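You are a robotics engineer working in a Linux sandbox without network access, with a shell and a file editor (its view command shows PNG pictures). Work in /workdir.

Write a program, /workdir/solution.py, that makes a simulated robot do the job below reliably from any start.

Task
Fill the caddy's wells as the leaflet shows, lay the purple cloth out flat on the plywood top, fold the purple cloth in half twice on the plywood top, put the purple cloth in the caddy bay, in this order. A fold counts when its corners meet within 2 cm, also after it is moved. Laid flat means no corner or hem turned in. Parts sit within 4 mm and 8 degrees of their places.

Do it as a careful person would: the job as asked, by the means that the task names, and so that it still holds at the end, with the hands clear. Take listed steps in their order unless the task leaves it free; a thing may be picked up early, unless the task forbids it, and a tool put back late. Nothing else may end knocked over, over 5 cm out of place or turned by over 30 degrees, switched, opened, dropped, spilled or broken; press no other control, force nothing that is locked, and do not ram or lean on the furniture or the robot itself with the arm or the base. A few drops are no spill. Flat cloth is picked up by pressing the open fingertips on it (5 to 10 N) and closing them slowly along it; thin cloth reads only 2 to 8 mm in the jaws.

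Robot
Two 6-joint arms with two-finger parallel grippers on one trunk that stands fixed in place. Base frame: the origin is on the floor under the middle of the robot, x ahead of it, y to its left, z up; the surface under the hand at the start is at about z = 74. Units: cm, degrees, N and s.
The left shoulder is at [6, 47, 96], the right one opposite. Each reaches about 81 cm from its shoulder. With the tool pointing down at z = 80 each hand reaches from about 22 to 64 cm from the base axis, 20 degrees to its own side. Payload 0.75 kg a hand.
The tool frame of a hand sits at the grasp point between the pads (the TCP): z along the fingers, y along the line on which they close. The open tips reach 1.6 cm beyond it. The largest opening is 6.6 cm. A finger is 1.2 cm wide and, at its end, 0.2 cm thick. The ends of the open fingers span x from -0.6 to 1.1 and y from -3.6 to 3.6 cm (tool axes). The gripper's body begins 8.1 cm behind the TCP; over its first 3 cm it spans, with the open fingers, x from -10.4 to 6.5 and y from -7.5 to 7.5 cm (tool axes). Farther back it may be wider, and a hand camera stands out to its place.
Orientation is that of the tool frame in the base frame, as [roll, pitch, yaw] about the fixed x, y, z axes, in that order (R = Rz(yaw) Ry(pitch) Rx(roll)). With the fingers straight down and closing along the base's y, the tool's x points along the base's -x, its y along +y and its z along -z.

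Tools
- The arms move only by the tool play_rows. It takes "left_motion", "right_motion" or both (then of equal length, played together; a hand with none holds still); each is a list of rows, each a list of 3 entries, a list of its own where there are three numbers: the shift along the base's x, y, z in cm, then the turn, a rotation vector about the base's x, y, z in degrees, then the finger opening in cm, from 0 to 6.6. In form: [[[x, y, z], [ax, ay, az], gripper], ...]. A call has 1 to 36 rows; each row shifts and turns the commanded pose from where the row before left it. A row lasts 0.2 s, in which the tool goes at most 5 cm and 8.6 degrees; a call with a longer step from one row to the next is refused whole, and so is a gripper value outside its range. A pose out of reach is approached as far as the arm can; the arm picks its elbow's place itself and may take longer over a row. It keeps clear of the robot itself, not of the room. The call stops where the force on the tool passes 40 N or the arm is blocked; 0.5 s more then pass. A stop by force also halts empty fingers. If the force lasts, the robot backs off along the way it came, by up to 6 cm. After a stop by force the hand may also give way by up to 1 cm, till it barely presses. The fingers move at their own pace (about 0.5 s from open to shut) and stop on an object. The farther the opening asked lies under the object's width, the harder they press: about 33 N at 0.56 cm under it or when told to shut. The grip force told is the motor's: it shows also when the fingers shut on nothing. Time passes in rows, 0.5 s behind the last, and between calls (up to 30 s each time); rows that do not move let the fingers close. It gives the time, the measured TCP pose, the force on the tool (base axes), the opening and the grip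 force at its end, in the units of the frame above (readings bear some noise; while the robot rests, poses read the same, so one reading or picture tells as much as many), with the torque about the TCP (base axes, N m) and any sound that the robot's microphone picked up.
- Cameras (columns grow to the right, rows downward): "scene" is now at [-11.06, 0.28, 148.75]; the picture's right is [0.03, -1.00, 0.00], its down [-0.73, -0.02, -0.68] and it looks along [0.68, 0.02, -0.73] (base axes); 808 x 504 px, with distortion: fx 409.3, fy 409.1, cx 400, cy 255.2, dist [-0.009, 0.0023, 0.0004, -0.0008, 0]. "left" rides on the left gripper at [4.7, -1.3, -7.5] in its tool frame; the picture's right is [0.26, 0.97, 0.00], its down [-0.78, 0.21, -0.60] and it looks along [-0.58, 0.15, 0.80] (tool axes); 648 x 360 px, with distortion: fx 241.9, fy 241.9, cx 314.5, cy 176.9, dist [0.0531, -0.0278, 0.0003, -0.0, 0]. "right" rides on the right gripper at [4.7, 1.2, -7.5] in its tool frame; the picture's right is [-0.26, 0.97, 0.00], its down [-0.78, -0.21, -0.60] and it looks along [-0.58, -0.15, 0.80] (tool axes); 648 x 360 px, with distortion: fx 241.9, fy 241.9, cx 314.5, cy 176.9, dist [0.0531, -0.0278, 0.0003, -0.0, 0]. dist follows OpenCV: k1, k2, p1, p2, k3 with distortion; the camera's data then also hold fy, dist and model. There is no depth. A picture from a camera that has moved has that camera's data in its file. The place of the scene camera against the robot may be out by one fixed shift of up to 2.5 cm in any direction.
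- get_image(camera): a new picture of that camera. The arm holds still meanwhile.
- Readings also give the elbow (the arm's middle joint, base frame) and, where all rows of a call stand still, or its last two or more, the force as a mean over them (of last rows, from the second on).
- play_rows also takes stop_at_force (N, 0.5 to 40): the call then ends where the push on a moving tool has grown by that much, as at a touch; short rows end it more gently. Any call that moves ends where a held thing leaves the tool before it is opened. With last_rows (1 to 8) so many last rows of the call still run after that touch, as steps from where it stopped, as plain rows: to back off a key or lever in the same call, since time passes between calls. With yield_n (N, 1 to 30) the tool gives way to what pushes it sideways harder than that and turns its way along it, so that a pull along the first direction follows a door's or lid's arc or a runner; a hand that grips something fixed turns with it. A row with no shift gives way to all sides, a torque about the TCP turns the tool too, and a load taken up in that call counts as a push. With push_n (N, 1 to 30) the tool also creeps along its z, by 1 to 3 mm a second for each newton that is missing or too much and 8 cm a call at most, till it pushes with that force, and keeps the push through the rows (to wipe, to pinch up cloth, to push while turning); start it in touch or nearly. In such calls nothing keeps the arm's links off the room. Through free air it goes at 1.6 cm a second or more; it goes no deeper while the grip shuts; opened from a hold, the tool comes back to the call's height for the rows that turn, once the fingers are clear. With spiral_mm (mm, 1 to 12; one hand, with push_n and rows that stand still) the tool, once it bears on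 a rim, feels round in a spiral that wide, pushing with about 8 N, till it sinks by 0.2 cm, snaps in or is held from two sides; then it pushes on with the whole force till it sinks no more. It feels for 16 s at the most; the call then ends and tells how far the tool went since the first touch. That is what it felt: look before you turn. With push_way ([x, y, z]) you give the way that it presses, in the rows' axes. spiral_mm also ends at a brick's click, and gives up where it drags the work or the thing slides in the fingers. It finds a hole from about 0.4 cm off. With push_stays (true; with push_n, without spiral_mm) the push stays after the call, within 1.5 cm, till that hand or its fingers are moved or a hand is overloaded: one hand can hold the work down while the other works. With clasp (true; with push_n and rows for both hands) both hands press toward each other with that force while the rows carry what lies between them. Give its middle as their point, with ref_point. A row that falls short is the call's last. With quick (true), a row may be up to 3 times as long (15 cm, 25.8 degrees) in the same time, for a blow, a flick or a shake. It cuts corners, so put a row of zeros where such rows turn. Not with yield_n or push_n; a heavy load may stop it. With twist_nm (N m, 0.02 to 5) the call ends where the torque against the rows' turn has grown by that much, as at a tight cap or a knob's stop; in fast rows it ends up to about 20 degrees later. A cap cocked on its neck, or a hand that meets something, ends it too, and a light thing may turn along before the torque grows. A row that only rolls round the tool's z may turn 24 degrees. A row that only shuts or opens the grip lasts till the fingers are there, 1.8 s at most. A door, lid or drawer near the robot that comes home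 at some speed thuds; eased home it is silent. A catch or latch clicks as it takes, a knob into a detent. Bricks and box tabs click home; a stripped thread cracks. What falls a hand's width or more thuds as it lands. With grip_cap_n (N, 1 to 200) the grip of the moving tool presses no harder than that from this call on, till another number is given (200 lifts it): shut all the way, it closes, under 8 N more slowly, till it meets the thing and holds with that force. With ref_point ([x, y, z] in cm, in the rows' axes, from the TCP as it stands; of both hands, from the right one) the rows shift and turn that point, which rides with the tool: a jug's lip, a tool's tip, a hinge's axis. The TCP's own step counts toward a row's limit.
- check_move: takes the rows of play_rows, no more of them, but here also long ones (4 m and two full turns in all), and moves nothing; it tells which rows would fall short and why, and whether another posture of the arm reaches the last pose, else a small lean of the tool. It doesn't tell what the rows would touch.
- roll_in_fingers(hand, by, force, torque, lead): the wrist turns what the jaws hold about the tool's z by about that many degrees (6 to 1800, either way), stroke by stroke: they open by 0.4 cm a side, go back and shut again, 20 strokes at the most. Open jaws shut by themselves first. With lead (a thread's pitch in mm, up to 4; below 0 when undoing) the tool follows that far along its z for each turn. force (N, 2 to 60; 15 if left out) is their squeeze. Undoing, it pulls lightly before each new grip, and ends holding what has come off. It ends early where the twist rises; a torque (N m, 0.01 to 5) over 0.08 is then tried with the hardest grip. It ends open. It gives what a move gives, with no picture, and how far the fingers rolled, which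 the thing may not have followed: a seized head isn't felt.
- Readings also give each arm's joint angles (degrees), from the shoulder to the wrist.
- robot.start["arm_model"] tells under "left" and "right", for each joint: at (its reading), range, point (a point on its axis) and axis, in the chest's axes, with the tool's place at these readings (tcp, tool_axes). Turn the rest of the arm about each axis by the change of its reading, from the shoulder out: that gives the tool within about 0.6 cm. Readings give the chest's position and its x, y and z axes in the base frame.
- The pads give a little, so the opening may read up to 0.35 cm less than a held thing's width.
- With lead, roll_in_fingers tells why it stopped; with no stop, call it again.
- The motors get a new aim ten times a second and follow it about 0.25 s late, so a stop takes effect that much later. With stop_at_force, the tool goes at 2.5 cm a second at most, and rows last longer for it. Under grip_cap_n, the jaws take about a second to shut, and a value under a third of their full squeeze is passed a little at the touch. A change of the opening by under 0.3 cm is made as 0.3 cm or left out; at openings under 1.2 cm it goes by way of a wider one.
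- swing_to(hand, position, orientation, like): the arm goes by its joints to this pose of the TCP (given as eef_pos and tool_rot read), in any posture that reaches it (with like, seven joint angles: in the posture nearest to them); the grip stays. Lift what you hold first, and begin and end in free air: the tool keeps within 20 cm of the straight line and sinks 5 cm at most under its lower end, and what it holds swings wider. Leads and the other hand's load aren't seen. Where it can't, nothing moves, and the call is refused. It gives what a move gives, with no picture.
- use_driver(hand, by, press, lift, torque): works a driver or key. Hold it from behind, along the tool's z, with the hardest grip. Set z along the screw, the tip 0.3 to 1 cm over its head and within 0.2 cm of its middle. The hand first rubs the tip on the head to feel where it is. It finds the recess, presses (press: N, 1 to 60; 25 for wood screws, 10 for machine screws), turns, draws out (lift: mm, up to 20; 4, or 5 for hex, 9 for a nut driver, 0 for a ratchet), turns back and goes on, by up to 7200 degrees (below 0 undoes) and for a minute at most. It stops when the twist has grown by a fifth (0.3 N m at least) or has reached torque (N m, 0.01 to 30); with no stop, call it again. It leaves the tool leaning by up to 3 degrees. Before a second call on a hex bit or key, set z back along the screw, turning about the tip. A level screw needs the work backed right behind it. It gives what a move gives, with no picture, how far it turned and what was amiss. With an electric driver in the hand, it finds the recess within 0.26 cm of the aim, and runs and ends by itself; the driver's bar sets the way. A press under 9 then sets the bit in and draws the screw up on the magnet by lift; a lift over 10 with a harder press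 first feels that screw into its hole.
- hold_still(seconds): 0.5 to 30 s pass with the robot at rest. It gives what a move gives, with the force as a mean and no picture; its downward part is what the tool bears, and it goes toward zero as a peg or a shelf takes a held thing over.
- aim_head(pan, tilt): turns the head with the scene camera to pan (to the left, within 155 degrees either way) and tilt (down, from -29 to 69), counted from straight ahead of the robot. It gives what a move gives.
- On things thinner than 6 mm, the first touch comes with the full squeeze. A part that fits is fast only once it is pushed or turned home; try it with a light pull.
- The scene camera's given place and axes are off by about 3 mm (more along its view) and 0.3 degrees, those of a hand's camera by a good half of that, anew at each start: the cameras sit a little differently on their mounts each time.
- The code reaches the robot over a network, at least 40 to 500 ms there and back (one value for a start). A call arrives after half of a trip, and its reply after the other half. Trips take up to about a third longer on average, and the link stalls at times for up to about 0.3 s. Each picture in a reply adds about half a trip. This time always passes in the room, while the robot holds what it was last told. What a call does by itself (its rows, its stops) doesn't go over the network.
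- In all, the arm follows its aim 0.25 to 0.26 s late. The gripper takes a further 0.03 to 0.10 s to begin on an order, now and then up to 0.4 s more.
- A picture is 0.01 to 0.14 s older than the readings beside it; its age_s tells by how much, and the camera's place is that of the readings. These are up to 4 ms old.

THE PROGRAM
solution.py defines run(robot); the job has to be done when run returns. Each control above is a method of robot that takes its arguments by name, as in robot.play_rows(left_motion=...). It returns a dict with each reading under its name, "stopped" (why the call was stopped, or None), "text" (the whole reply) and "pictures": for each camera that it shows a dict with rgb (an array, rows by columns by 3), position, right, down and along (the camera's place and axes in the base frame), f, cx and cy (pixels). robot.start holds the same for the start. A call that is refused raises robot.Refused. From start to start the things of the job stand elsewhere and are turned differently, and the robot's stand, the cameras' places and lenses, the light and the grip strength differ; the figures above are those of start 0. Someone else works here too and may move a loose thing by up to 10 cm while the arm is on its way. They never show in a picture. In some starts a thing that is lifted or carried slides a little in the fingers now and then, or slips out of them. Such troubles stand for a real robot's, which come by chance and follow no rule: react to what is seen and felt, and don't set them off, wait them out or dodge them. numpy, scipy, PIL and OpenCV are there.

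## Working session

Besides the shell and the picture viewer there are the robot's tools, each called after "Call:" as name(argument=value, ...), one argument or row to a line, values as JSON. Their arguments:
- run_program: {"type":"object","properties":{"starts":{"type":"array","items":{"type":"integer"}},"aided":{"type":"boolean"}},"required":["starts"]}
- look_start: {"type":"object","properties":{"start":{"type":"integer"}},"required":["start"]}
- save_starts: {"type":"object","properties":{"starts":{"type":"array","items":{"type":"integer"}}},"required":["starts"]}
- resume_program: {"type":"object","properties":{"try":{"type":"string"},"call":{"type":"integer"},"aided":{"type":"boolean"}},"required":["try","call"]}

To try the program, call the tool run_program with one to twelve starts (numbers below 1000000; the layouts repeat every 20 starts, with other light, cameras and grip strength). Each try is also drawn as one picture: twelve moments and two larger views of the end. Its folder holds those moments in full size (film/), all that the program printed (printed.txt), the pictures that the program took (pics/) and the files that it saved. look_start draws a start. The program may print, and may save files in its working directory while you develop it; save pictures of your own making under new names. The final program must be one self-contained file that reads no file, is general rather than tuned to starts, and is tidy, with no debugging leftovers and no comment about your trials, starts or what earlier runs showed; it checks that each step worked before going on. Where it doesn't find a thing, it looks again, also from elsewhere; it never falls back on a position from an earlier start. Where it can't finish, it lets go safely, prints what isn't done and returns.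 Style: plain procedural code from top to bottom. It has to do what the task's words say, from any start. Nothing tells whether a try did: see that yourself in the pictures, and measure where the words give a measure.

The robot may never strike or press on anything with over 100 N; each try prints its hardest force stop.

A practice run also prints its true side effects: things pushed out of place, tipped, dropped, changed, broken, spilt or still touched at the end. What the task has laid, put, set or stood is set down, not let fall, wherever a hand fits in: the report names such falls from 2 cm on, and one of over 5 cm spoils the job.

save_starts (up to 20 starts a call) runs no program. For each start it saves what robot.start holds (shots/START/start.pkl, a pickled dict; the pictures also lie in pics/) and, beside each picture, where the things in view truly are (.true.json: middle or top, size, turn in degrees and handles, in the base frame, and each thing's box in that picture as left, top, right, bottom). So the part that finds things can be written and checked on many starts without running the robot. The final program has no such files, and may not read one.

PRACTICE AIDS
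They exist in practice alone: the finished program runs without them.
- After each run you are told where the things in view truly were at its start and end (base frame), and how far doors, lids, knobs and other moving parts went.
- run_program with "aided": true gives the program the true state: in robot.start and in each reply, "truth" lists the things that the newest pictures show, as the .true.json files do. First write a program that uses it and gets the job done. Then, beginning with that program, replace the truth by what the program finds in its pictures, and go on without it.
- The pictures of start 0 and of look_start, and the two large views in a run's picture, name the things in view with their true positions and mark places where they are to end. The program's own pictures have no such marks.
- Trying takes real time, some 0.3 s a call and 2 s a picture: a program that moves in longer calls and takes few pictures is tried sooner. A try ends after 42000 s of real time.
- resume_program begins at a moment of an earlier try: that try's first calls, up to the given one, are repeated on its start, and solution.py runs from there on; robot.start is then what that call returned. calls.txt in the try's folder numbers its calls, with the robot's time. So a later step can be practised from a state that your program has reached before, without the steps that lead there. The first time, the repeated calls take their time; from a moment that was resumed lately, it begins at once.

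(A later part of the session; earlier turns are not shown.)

View /workdir/tmp/a.png

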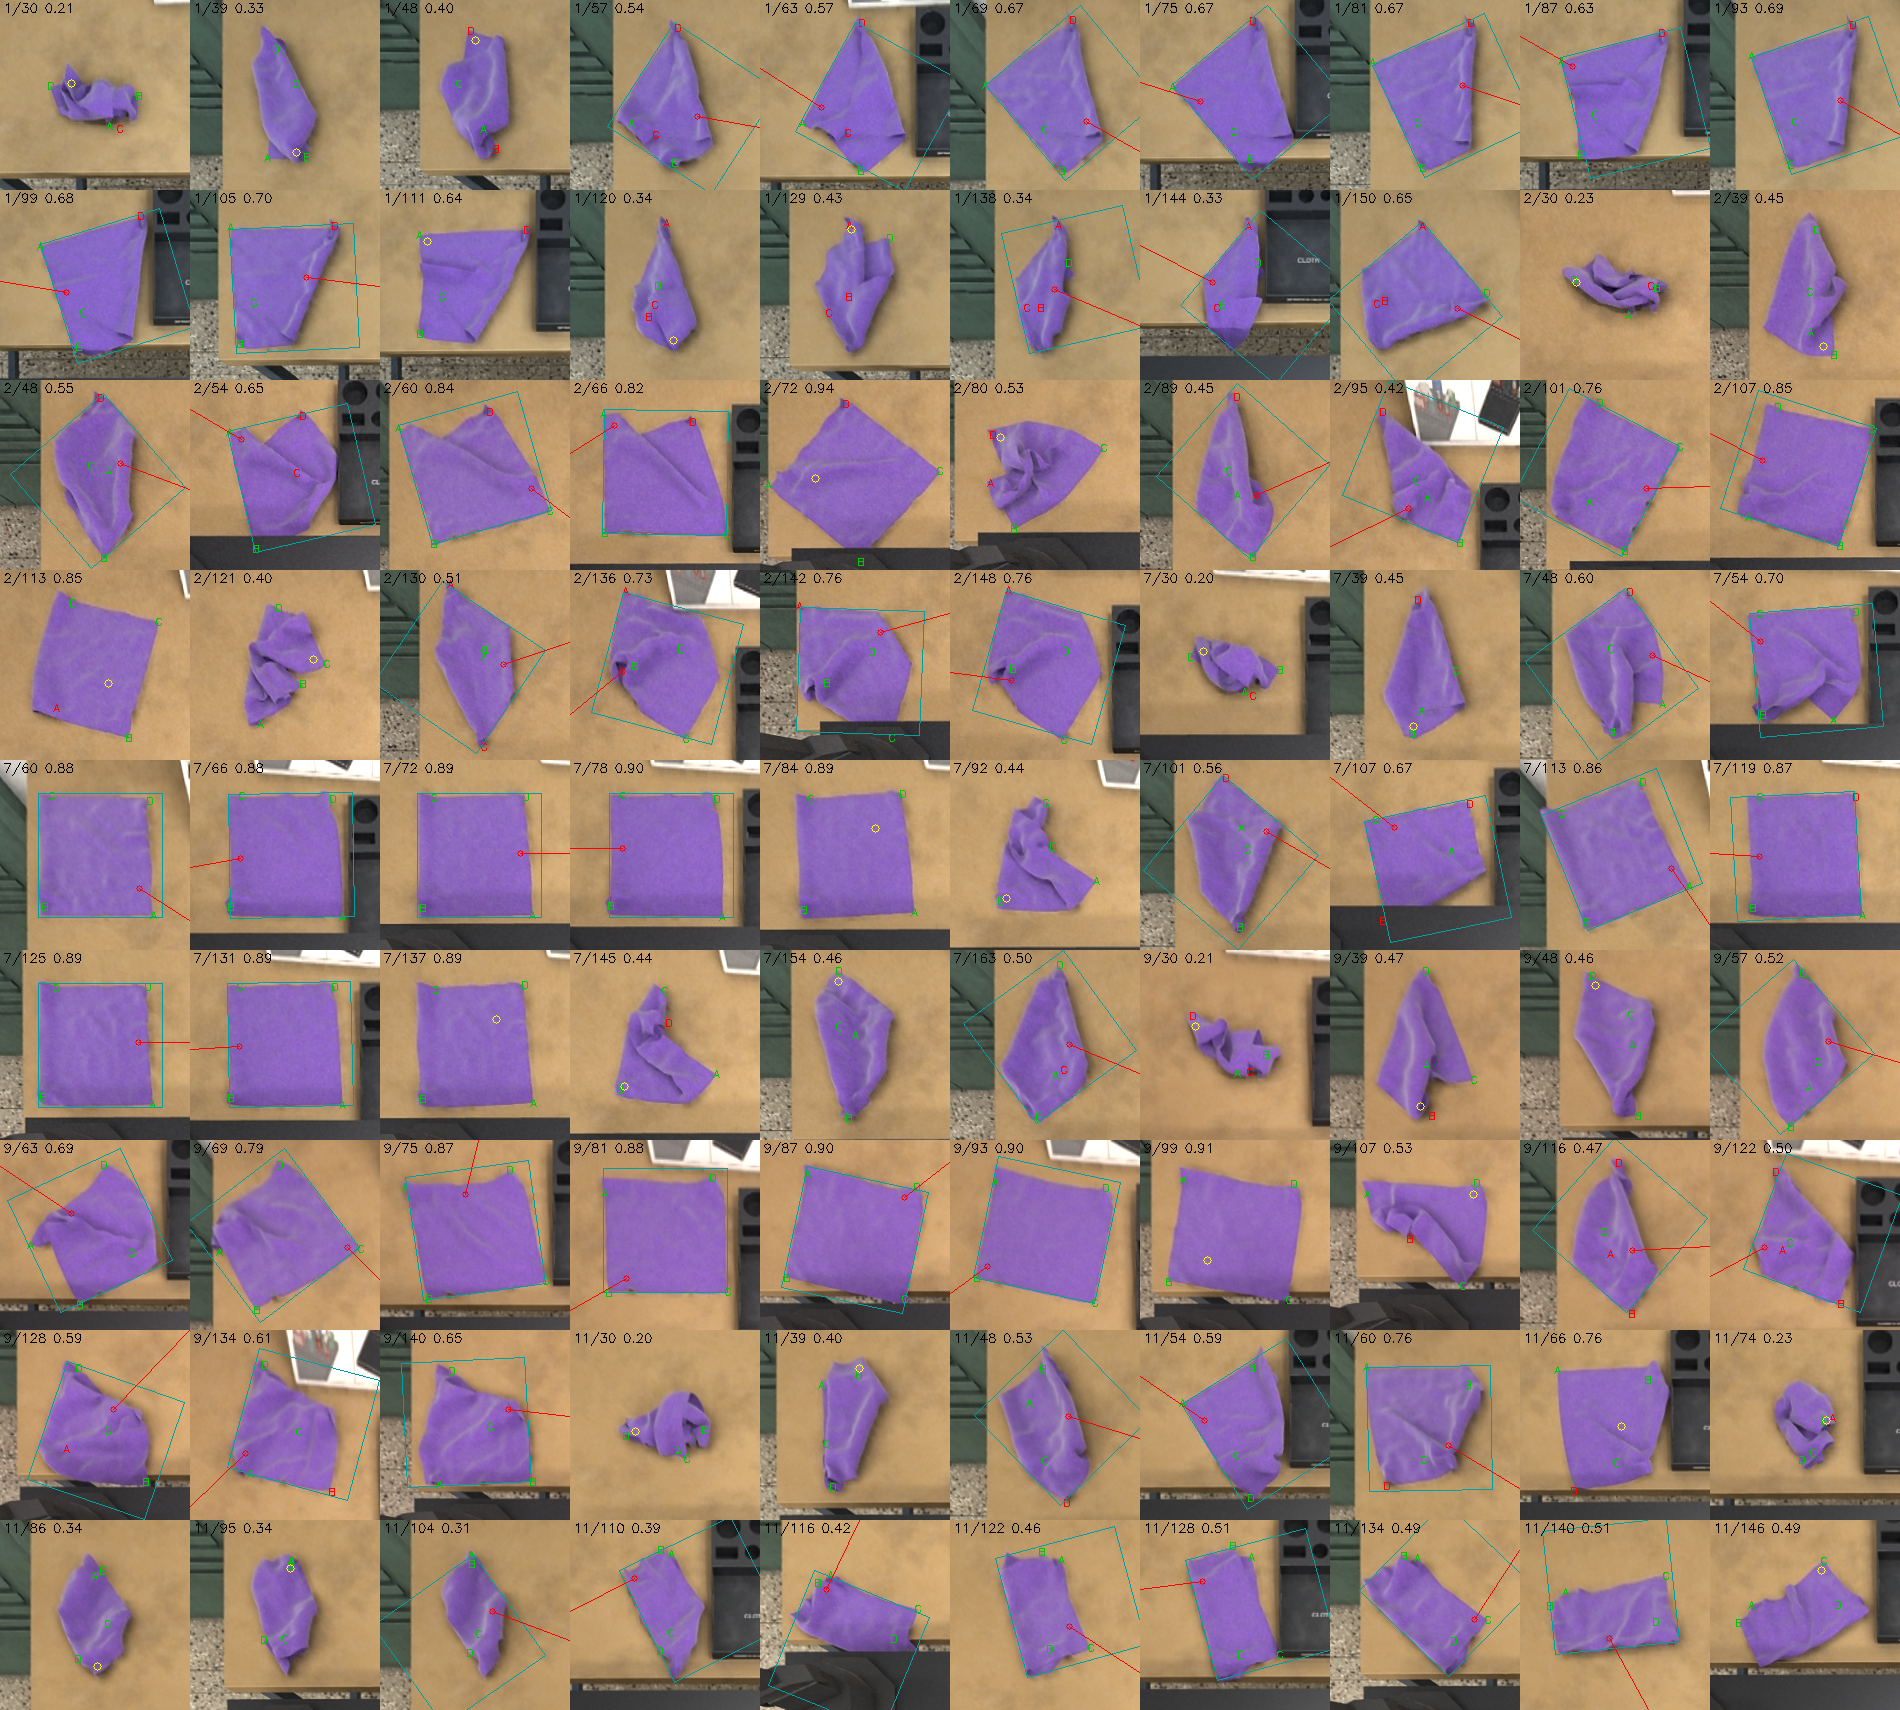

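```bash
cd /workdir && ls && wc -l src/*.py
```

```text
__pycache__
capt.py
cv.py
dev0.py
exp_c1.py
exp_c2.py
exp_c3.py
exp_c4.py
exp_c5.py
exp_cal.py
exp_common.py
exp_common2.py
exp_common3.py
exp_common4.py
exp_common5.py
exp_f1.py
exp_f2.py
exp_f3.py
exp_f4.py
exp_f5.py
exp_f6.py
exp_f7.py
exp_f8.py
exp_fine.py
exp_i1.py
exp_k1.py
exp_k2.py
exp_m1.py
fake.py
fake2.py
fake3.py
fake4.py
fv.py
jobat.py
kv.py
lib0.py
mk.sh
mkres.py
mont.py
pics
pp.py
pv.py
runlib.py
runs
rv.py
sc.py
shots
sm.py
solution.py
src
start0
t1.py
t10.py
t11.py
t12.py
t13.py
t14.py
t15.py
t16.py
t17.py
t18.py
t19.py
t2.py
t20.py
t21.py
t22.py
t23.py
t24.py
t25.py
t26.py
t27.py
t28.py
t29.py
t3.py
t30.py
t31.py
t32.py
t33.py
t34.py
t35.py
t36.py
t37.py
t38.py
t39.py
t4.py
t5.py
t6.py
t7.py
t8.py
t9.py
tcal.py
tmp
tv.py
txt.py
   189 src/base.py
   159 src/caddy.py
    76 src/calib.py
   139 src/camera.py
   125 src/clothsee.py
    47 src/colours.py
   130 src/dev.py
   349 src/fill.py
   230 src/flatten.py
   174 src/fold.py
   102 src/grasp.py
   119 src/items.py
   283 src/motion.py
   189 src/partsee.py
   146 src/room.py
   125 src/touch.py
  2582 total
```

```bash
cd /workdir && cat src/touch.py src/flatten.py
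```

```text
# ------------------------------------------------------ touching the cloth

THINNEST_HOLD, NEAREST_X, PINCH_OPENING = 0.08, 27.0, 6.0
DOWNWARD = [0, 0, -1]


def fingertips(job, hand):
    pos, rot = tool_pose(job, hand)
    return pos + rot @ TIP


def holds_cloth(job, hands):
    return all(job[hand]["opening"] > THINNEST_HOLD for hand in hands)


def tip_pose(job, xy, height, rot):
    """The pose with the fingertips' lower edge at this height over the top."""
    return at_height(xy, job["table"] + height + 0.5 * abs(rot[2, 0])) - rot @ TIP, rot


def reaching_pose(job, hand, xy, height, rot):
    """The same, with the tool leaning to or from the shoulder as far as the arm's reach demands."""
    axis = np.cross(at_height(unit(xy - SHOULDER[hand][:2]), 0), UP)
    best = (-np.inf,)
    for lean in sorted(range(-30, 88, 3), key=abs):
        pose = tip_pose(job, xy, height, rot_vec(axis * lean) @ rot)
        best = max(best, (joint_margin(joints_at(job, hand, *pose)), pose), key=lambda choice: choice[0])
        if best[0] > 1:
            break
    return best[1]


def awkwardness(job, hand, pose, opening):
    """Grows as a pose on the top gets near the joints' bounds, or the hand near anything but the cloth."""
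    q = joints_at(job, hand, *pose)
    if joint_margin(q) < -2:
        return 200 - joint_margin(q)
    points = pose[0] + hand_points(opening) @ pose[1].T
    room = min(clearance(job, points).min(), caddy_distance(job, points).min(),
               points[-len(BODY_POINTS):, 2].min() - job["table"] - 1)
    return (0.03 * abs(q[5]) + 15 * max(0, 0.5 - joint_margin(q)) + 60 * max(0, 0.8 - room)
            + 4 * max(0, PLATFORM[1][0] - points[:, 0].min()))


def pinch_rot(job, hand, xy, azimuth, swings=(0,)):
    """The cost and the orientation of the best pinch at xy; it raises a ridge along azimuth, or one of the swings from it."""
    best = (np.inf,)
    for cost, swing, tilt in sorted((0.6 * abs(wrap(swing, 180)) + 0.5 * abs(tilt), swing, tilt)
                                    for swing in swings for tilt in range(-32, 41, 4)):
        if cost < best[0]:
            rot = tool_rot(azimuth + swing, tilt)
            best = min(best, (cost + awkwardness(job, hand, tip_pose(job, xy, 0, rot), FULL_OPEN), rot), key=lambda choice: choice[0])
    return best


def touch_down(job, poses, opening, tolerance):
    """Lower the open fingertips to just over these poses, again and again until they are true along their line of closing."""
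    move_together(job, {hand: [raised(backed(pose, 2), 3)] for hand, pose in poses.items()}, dict.fromkeys(poses, opening), rest=1)
    aims = dict(poses)
    for _ in range(4):
        move_together(job, {hand: [raised(pose, 2), raised(pose, 0.6)] for hand, pose in aims.items()}, step=1.5, rest=2)
        misses = {hand: tool_pose(job, hand)[0] - pose[0] for hand, pose in poses.items()}
        note("touch", [miss.round(2).tolist() for miss in misses.values()])
        if all(abs(misses[hand] @ pose[1][:, 1]) < tolerance and np.linalg.norm(misses[hand][:2]) < 4 * tolerance for hand, pose in poses.items()):
            break
        aims = {hand: (pos - 0.8 * misses[hand] * [1, 1, 0], rot) for hand, (pos, rot) in aims.items()}


def gather(job, hands, force, shut=0.0, drift=np.zeros(3)):
    """Press the open fingertips on the cloth and close them slowly along it, drifting meanwhile. Gives whether they hold it."""
    opening = job[hands[0]]["grip"]
    grips = np.linspace(opening, shut, 2 + int(opening - shut))[1:]
    rows = (still_rows(opening, 2 + force // 4) + [(drift / len(grips), np.zeros(3), grip) for grip in grips] + still_rows(shut, 1))
    play_together(job, dict.fromkeys(hands, rows), push_n=force, push_way=DOWNWARD, grip_cap_n=200)
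    if any(job[hand]["opening"] > shut + 1.5 for hand in hands):
        play_together(job, dict.fromkeys(hands, still_rows(shut, 2)))
    note("gathered", [(fingertips(job, h).round(2).tolist(), job[h]["opening"], job[h]["force"].tolist()) for h in hands])
    return holds_cloth(job, hands)


def raise_ridge(job, poses):
    """Buckle the cloth between the fingers and leave it so: the next pinch there gathers it evenly from both sides."""
    touch_down(job, poses, PINCH_OPENING, 0.3)
    gather(job, list(poses), job["v"]["force0"], job["v"]["shut0"])
    move_together(job, {hand: [raised(pose, 2), raised(backed(pose, 2), 4)] for hand, pose in poses.items()}, step=2)


def carry(job, paths, **options):
    """Move hands that hold the cloth, going on where only a part of it has slid out. Gives whether they still hold it."""
    for _ in range(4):
        if not move_together(job, paths, **options) or not holds_cloth(job, paths):
            break
        hand = next(iter(paths))
        places = np.array([pos for pos, _ in paths[hand]])
        far = np.linalg.norm(places - tool_pose(job, hand)[0], axis=1)
        near = int(np.argmin(far))
        passed = near + 1 < len(far) and far[near + 1] < np.linalg.norm(places[near + 1] - places[near])
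        paths = {hand: path[near + passed:] for hand, path in paths.items()}
    note("carried", [(fingertips(job, h).round(1).tolist(), job[h]["opening"]) for h in paths])
    return holds_cloth(job, paths)


def let_go(job, hands, way, opening):
    """Open the fingers a little and draw them off the cloth, upward and along way."""
    play_together(job, {hand: still_rows(opening, 2) for hand in hands})
    poses = {hand: aimed_pose(job, hand) for hand in hands}
    paths = {hand: [reaching_pose(job, hand, (pos + rot @ TIP)[:2] + way * far, (pos + rot @ TIP)[2] - job["table"] + high, rot)
                    for far, high in ((0.5, 2.2), (1.5, 5), (1.5, 10))] for hand, (pos, rot) in poses.items()}
    if move_together(job, paths, step=2.5):
        move_together(job, {hand: path[-1:] for hand, path in paths.items()}, step=2.5)


def slide(job, start, end):
    """Press the left hand's shut fingers on the cloth at start and draw it along the top to end."""
    places = np.linspace(start, end, 4)
    paths = [[reaching_pose(job, "left", xy, 0.1, tool_rot(azimuth)) for xy in places] for azimuth in range(-120, 121, 30)]
    path = min(paths, key=lambda poses: sum(awkwardness(job, "left", pose, 0) for pose in poses))
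    cross_to(job, "left", reaching_pose(job, "left", start, 7, path[0][1]), 0)
    move(job, "left", [raised(path[0], 2.5), path[0]], step=2.5)
    move(job, "left", [path[0]] * 2 + path, step=2.8, rest=1, push_n=6, push_way=DOWNWARD)
    note("slid", fingertips(job, "left") - at_height(end, job["table"]))
    pos, rot = aimed_pose(job, "left")
    move(job, "left", [reaching_pose(job, "left", (pos + rot @ TIP)[:2], height, rot) for height in (3, 9)])


# ------------------------------------------------- laying the cloth out flat

# Drawn along the top, the cloth rolls off the flaps that lie under its trailing side by this share of the way.
UNROLLING = 0.38
HOLD_INSET, ROOM_SIZE = 2.5, (100, 130)
ROOM_CORNER = np.array([0.0, -30.0])


def as_complex(points):
    return np.asarray(points, float) @ [1, 1j]


def room_maps(job, in_view=True):
    """Over a grid of the top: by how much each place is out of bounds for the cloth, and for the fingers that draw it."""
    points = lattice(range(ROOM_SIZE[0]), range(ROOM_SIZE[1]), [0]) + at_height(ROOM_CORNER, job["table"])
    hidden = 0 if in_view else job["top"][:, 0].min() + 2.5 - near_edge(job)
    edge, leaflet = inside_top(job, points + [hidden, 0, 0]), leaflet_distance(job, points)
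    caddy = box_distance(caddy_local(job, points)[:, :2], -np.array(CADDY_HALF), CADDY_HALF)
    reach = np.linalg.norm((points - SHOULDER["left"])[:, :2], axis=1)
    parts = box_distance(caddy_local(job, points)[:, :2], (BAY_END, -CADDY_HALF[1]), CADDY_HALF)
    for_cloth = np.max([0.5 - edge, 1.5 - caddy, 2.5 - leaflet], 0)
    for_fingers = np.max([4.5 - edge, 4 - caddy, 7 - parts, 7 - leaflet, reach - 65, 25 - reach, NEAREST_X - points[:, 0]], 0)
    return [np.maximum(excess, 0).reshape(ROOM_SIZE) for excess in (for_cloth, for_fingers)]


def excess_at(room, places):
    x, y = places.real - ROOM_CORNER[0] + 0.5, places.imag - ROOM_CORNER[1] + 0.5
    return room[np.clip(x.astype(int), 0, ROOM_SIZE[0] - 1), np.clip(y.astype(int), 0, ROOM_SIZE[1] - 1)]


def holds_on(outline):
    """Places near the cloth's rim for a finger, and for every fifth degree sixteen of them that would push little cloth ahead."""
    places = outline - HOLD_INSET * normals_of(outline, 8)
    places = np.vstack([places[::3]] + [tip["xy"] + direction(tip["inward"]) * HOLD_INSET / math.sin(math.radians(max(tip["angle"], 50) / 2))
                                        for tip in tips_of(outline) for _ in range(3)])
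    places = places[depths_in(outline, places) > HOLD_INSET - 0.5]
    ways = np.array([direction(way) for way in range(0, 360, 5)])
    ahead = depths_in(outline[::4], (places[:, None] + 7.5 * ways).reshape(-1, 2)).reshape(-1, len(ways))
    pushed = ndimage.maximum_filter1d(ahead, 17, mode="wrap")
    table = []
    for way, excess in zip(ways, pushed.T):
        fit = np.flatnonzero(excess <= max(0, excess.min()))
        fit = fit[np.argsort(places[fit] @ turned(way, 90))]
        table.append(fit[np.linspace(0, len(fit) - 1, 16).round().astype(int)])
    return places, np.array(table)


def cloth_model(job, outline, was_flat, within=1.2):
    """The cloth as the planner sees it: rim points with their normals and what they lack, and holds, all from its middle.

    The robot's platform hides the near strip of the top; a cloth that was flat is taken to be so there."""
    seen = (outline[:, 0] > PLATFORM[1][0] + 6) | (inside_top(job, outline) > 1.2)
    squares = squares_for(outline, seen)
    lacks = np.array([ndimage.uniform_filter1d(lacks_of(outline, *square), 3, mode="wrap") for square in squares])
    lack = np.where(lacks.max(0) > np.where(seen, within, 12 if was_flat else 2), lacks.max(0), 0)
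    if not lack.any():
        corners = box_corners(*squares[0], (CLOTH_SIDE, CLOTH_SIDE))
        outline = np.linspace(corners, np.roll(corners, -1, 0), 120, endpoint=False, axis=1).reshape(-1, 2)
        lack, lacks = np.zeros(len(outline)), np.zeros((1, len(outline)))
    middle = middle_of(outline)
    rank = 10 * lack + np.linalg.norm(outline - middle, axis=1)
    picks = [group[np.argmax(rank[group])] for group in np.array_split(np.arange(len(outline)), 30)]
    places, table = holds_on(outline)
    rim, normal, holds = as_complex(outline[picks] - middle), as_complex(normals_of(outline)[picks]), as_complex(places - middle)
    under = (rim - holds[:, None]) / normal
    over_flap = np.abs(under - np.clip(under.real, 0, lacks[0, picks])) < 1.8
    pinned = (over_flap & (lacks[0, picks] > 2)) @ ((normal[:, None] / normal).real > 0.7)
    return {"middle": as_complex(middle), "square": squares[0], "lacks": lack, "rim": rim, "normal": normal, "lack": lack[picks],
            "holds": holds, "table": table, "beside": np.argmin(np.abs(under), 1), "unrolling": UNROLLING * np.where(pinned, 0.3, 1),
            "spread": 11.5 * (area_of(outline) / CLOTH_SIDE ** 2) ** 0.25}


def tried_slides(cloth, rooms, goal, plans):
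    """The cost of each plan of three slides (heading against the cloth, choice of hold, length), and the ends of its slides."""
    count = len(plans)
    middle, spin = np.full(count, cloth["middle"]), np.ones(count, complex)
    opened, cost, ends = np.zeros((count, len(cloth["rim"]))), np.zeros(count), []
    wanted = np.where(cloth["lack"] > 0, 1.2 * cloth["lack"] + 1.2, 0)
    for weight, (way, choice, length) in zip((1, 1, 2), plans.transpose(1, 2, 0)):
        index = cloth["table"][np.round(way / 5).astype(int) % 72, np.clip(choice * 16, 0, 15).astype(int)]
        length = np.where(length > 2, length, 0)
        rim = cloth["rim"] + cloth["normal"] * np.minimum(opened, cloth["lack"])
        hold = cloth["holds"][index] + (rim - cloth["rim"])[np.arange(count), cloth["beside"][index]]
        pull, start = spin * np.exp(1j * np.radians(way)), middle + spin * hold
        off, first, travel = np.angle(spin * hold / pull), spin, 0
        for share in (1 / 3, 2 / 3, 1):
            before, facing = middle[:, None] + spin[:, None] * rim, spin[:, None] * cloth["normal"]
            swung = 2 * np.arctan(np.tan(off / 2) * np.exp(-share * length * np.abs(hold) / (np.abs(hold) ** 2 + cloth["spread"] ** 2)))
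            finger, spin = start + pull * length * share, first * np.exp(1j * (swung - off))
            middle = finger - spin * hold
            after = middle[:, None] + spin[:, None] * rim
            travel = travel - ((after - before) * facing.conj()).real
            outside = excess_at(rooms[0], after).max(1)
            cost += 0.15 * outside + 0.15 * outside ** 2 + 10 * (length > 0) * excess_at(rooms[1], finger)
        opened += cloth["unrolling"][index] * np.maximum(travel - 3, 0)
        left = np.sqrt(np.maximum(wanted - opened, 0)).sum(1)
        astray = (np.abs(middle + spin * (as_complex(cloth["square"][0]) - cloth["middle"]) - as_complex(goal[0]))
                  + 0.3 * np.abs(wrap(cloth["square"][1] + np.degrees(np.angle(spin)) - goal[1], 90)))
        cost += (length > 0) * (0.5 + 0.02 * length + 10 * excess_at(rooms[1], start))
        cost += weight * (left + 0.02 * astray) if wanted.any() else astray * (0.1 if weight == 1 else 1.0)
        ends.append(np.c_[start, finger])
    return cost + 1000 * (plans[:, 0, 2] <= 2), ends


def best_slide(job, cloth, goal):
    """Start and end of the first slide of the best plan, which is bred from random ones."""
    rooms, chance = room_maps(job, cloth["lack"].any()), np.random.default_rng(int(10 * job["time"]))
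    plans = chance.random((15000, 3, 3)) * [360, 1, 40] - [0, 0, 4]
    plans[::2, 2, 2] = plans[::4, 1, 2] = 0
    for width in (1.0, 1.0, 0.7, 0.7, 0.5, 0.3, 0.2, 0.1):
        parents = plans[np.argsort(tried_slides(cloth, rooms, goal, plans)[0])[:int(30 + 400 * width)]]
        plans = parents[chance.integers(len(parents), size=5000)]
        plans += chance.normal(size=plans.shape) * [20, 0.25, 5] * width * (chance.random((5000, 3, 1)) < 0.7)
        fresh = chance.random((5000, 3)) < 0.15 * width
        plans[fresh] = chance.random((fresh.sum(), 3)) * [360, 1, 40] - [0, 0, 4]
        plans = np.vstack([parents, plans])
    cost, ends = tried_slides(cloth, rooms, goal, plans)
    job["plan"] = [e[np.argmin(cost)] for e in ends]  # DEV
    note("plan", cost.min(), [e.round(0).tolist() for e in job["plan"]])
    start, end = ends[0][np.argmin(cost)]
    return np.array([start.real, start.imag]), np.array([end.real, end.imag])


def closer_tip(job, tip):
    """The tip of the cloth as the left hand's camera sees it; None if there is none near its place."""
    rot = pinch_rot(job, "left", tip["xy"], tip["inward"], range(0, 360, 30))[1]
    outline, seen = close_outline(job, "left", tip["xy"], 21, rot)
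    tips = [(np.linalg.norm(near["xy"] - tip["xy"]) + abs(wrap(near["inward"] - tip["inward"])) / 20 + near["angle"] / 50, near)
            for near in (tips_of(outline, 3, 150) if seen.any() else []) if seen[near["index"]]]
    cost, near = min(tips, key=lambda choice: choice[0], default=(np.inf, None))
    note("closer", cost, near and near["xy"] - tip["xy"])
    return near if cost < 12 else None


def pinch_tip(job, tip):
    """Pinch the cloth just inside a tip, wider and farther in each time. Gives the hand's orientation if it holds, else None."""
    inward = direction(tip["inward"])
    cost, rot = pinch_rot(job, "left", tip["xy"] + 3 * inward, tip["inward"], range(0, 360, 15))
    for opening in (4.6, 5.6, FULL_OPEN) if cost < 90 else ():
        pose = tip_pose(job, tip["xy"] + inward * (opening / 2 + 0.6), 0, rot)
        move(job, "left", [raised(pose, 4), raised(pose, 0.2)], opening, step=3)
        if gather(job, ["left"], 6):
            return rot
        move(job, "left", [raised(pose, 3)])
    move(job, "left", [raised(aimed_pose(job, "left"), 6)], FULL_OPEN)
    return None


def hang_and_lay(job, tip):
    """Lift the cloth by a tip till it hangs free, and draw it out on the top with its flaps underneath. Gives where the tip was left."""
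    tip = closer_tip(job, tip)
    rot = None if tip is None else pinch_tip(job, tip)
    if rot is None:
        return None
    azimuth = wrap(180 + heading(-rot[:, 0]) - tip["inward"])
    way = direction(0 if abs(azimuth) <= 90 else 180)
    laying = tool_rot(wrap(azimuth, 180))
    middle = np.array([np.clip(job["top"][:, 0].min() + 24, 47, 53), job["top"][:, 1].max() - 15])
    path = [reaching_pose(job, "left", fingertips(job, "left")[:2], 16, rot)]
    path += [reaching_pose(job, "left", middle + way * far, height, laying) for far, height in ((-23.5, 39), (-4.5, 21), (14.5, 3), (17.5, 1))]
    note("lay", way, middle, [round(joint_margin(joints_at(job, "left", *p))) for p in path])
    held = carry(job, {"left": path}, step=4.2)
    let_go(job, ["left"], way, 3.5)
    return middle + 17.5 * way if held else None


def best_tip(job, outline, last, aside):
    """The tip to lift the cloth by: sharp, within reach, and far from where it was last held or else from its middle.

    With aside, it is the one farthest from the cloth's longest chord instead."""
    anchor = middle_of(outline) - 3 if last is None else last
    room, tips = room_maps(job)[1], tips_of(outline, bluntest=175)
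    first = outline[np.argmax(np.linalg.norm(outline - middle_of(outline), axis=1))]
    across = turned(unit(outline[np.argmax(np.linalg.norm(outline - first, axis=1))] - first), 90)
    return max(tips, key=lambda tip: (2 * abs((tip["xy"] - first) @ across) if aside else np.linalg.norm(tip["xy"] - anchor))
               - tip["angle"] / 20 - 3 * excess_at(room, as_complex([tip["xy"] + 3 * direction(tip["inward"])]))[0])


def untuck(job, outline, lacks):
    """Lift a stretch of the rim that is turned under, so that it drops open, and draw it inward onto the top. Gives whether it was tried."""
    room, normals = room_maps(job)[1], normals_of(outline, 20)
    wide = ndimage.gaussian_filter1d(np.minimum(lacks, 5), 16, mode="wrap")
    flaps = np.clip(ndimage.maximum_filter1d(lacks, 17, mode="wrap"), 3, 6)
    spots = outline - normals * (flaps[:, None] + PINCH_OPENING / 2 + 0.6)
    side = direction(np.random.default_rng(int(10 * job["time"])).uniform(0, 360))
    merit = wide * (1 + 0.2 * normals @ side) * (lacks > 2) - excess_at(room, as_complex(spots)) - excess_at(room, as_complex(spots - 8 * normals))
    k = int(np.argmax(merit))
    cost, rot = pinch_rot(job, "left", spots[k], heading(normals[k]) + 90, (0, 180, -15, 15, 165, 195))
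    note("untuck", spots[k], normals[k], flaps[k], merit[k], cost)
    if merit[k] <= 0 or cost > 90:
        return False
    pose, hanging = tip_pose(job, spots[k], 0.2, rot), 2 * flaps[k] + 0.6
    cross_to(job, "left", raised(pose, 6), PINCH_OPENING)
    move(job, "left", [raised(pose, 2), pose], step=2.5)
    if gather(job, ["left"], 8):
        stops = ((-2, hanging + job["v"]["lift"]), (0, hanging + 1), (6, hanging / 2), (8.5, 1.5))
        carry(job, {"left": [reaching_pose(job, "left", spots[k] - far * normals[k], height, rot) for far, height in stops]}, step=2.2)
    let_go(job, ["left"], np.zeros(2), 3.5)
    return True


def lay_flat(job, goal):
    """Open the cloth out and bring it to where it can be folded. Gives its middle and yaw there, or None."""
    least, idle, lays, last, lack, within = np.inf, 0, 0, None, np.inf, 1.1
    for _ in range(70):
        if job["time"] > DEV_LIMIT: return None  # DEV
        outline = look_at_cloth(job)
        if outline is None:
            return None
        share = area_of(outline) / CLOTH_SIDE ** 2
        span = 2 * cv2.minEnclosingCircle(outline.astype(np.float32))[1]
        _see(job, share, span, idle)  # DEV
        stuck = idle >= (2 if share < 0.55 else 5 if share < 0.7 else 12)
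        if stuck or share < 0.28 or (0 <= lays < 3 and share < 0.55 and span < 37):
            last = hang_and_lay(job, best_tip(job, outline, last, stuck and share < 0.6))
            least, idle, lays, lack, within = np.inf, 0, max(lays, 0) + 1, np.inf, 1.1
            continue
        cloth = cloth_model(job, outline, lack == 0, within)
        lack = np.sqrt(cloth["lack"]).sum()
        note("lack", lack, cloth["lack"].max(), cloth["square"])
        if lack == 0 and ready_to_fold(job, *cloth["square"], goal):
            return cloth["square"]
        idle = 0 if lack < (0.88 if share > 0.6 else 0.94) * least or lack == 0 else idle + 1
        least, lays, last = min(least, lack), -1, None
        within = min(within + 0.3 * (share > 0.94), 2.0)
        if not (idle % 3 == 2 and share > 0.72 and cloth["lack"].max() > 2 and untuck(job, outline, cloth["lacks"])):
            slide(job, *best_slide(job, cloth, goal))
    return None
```

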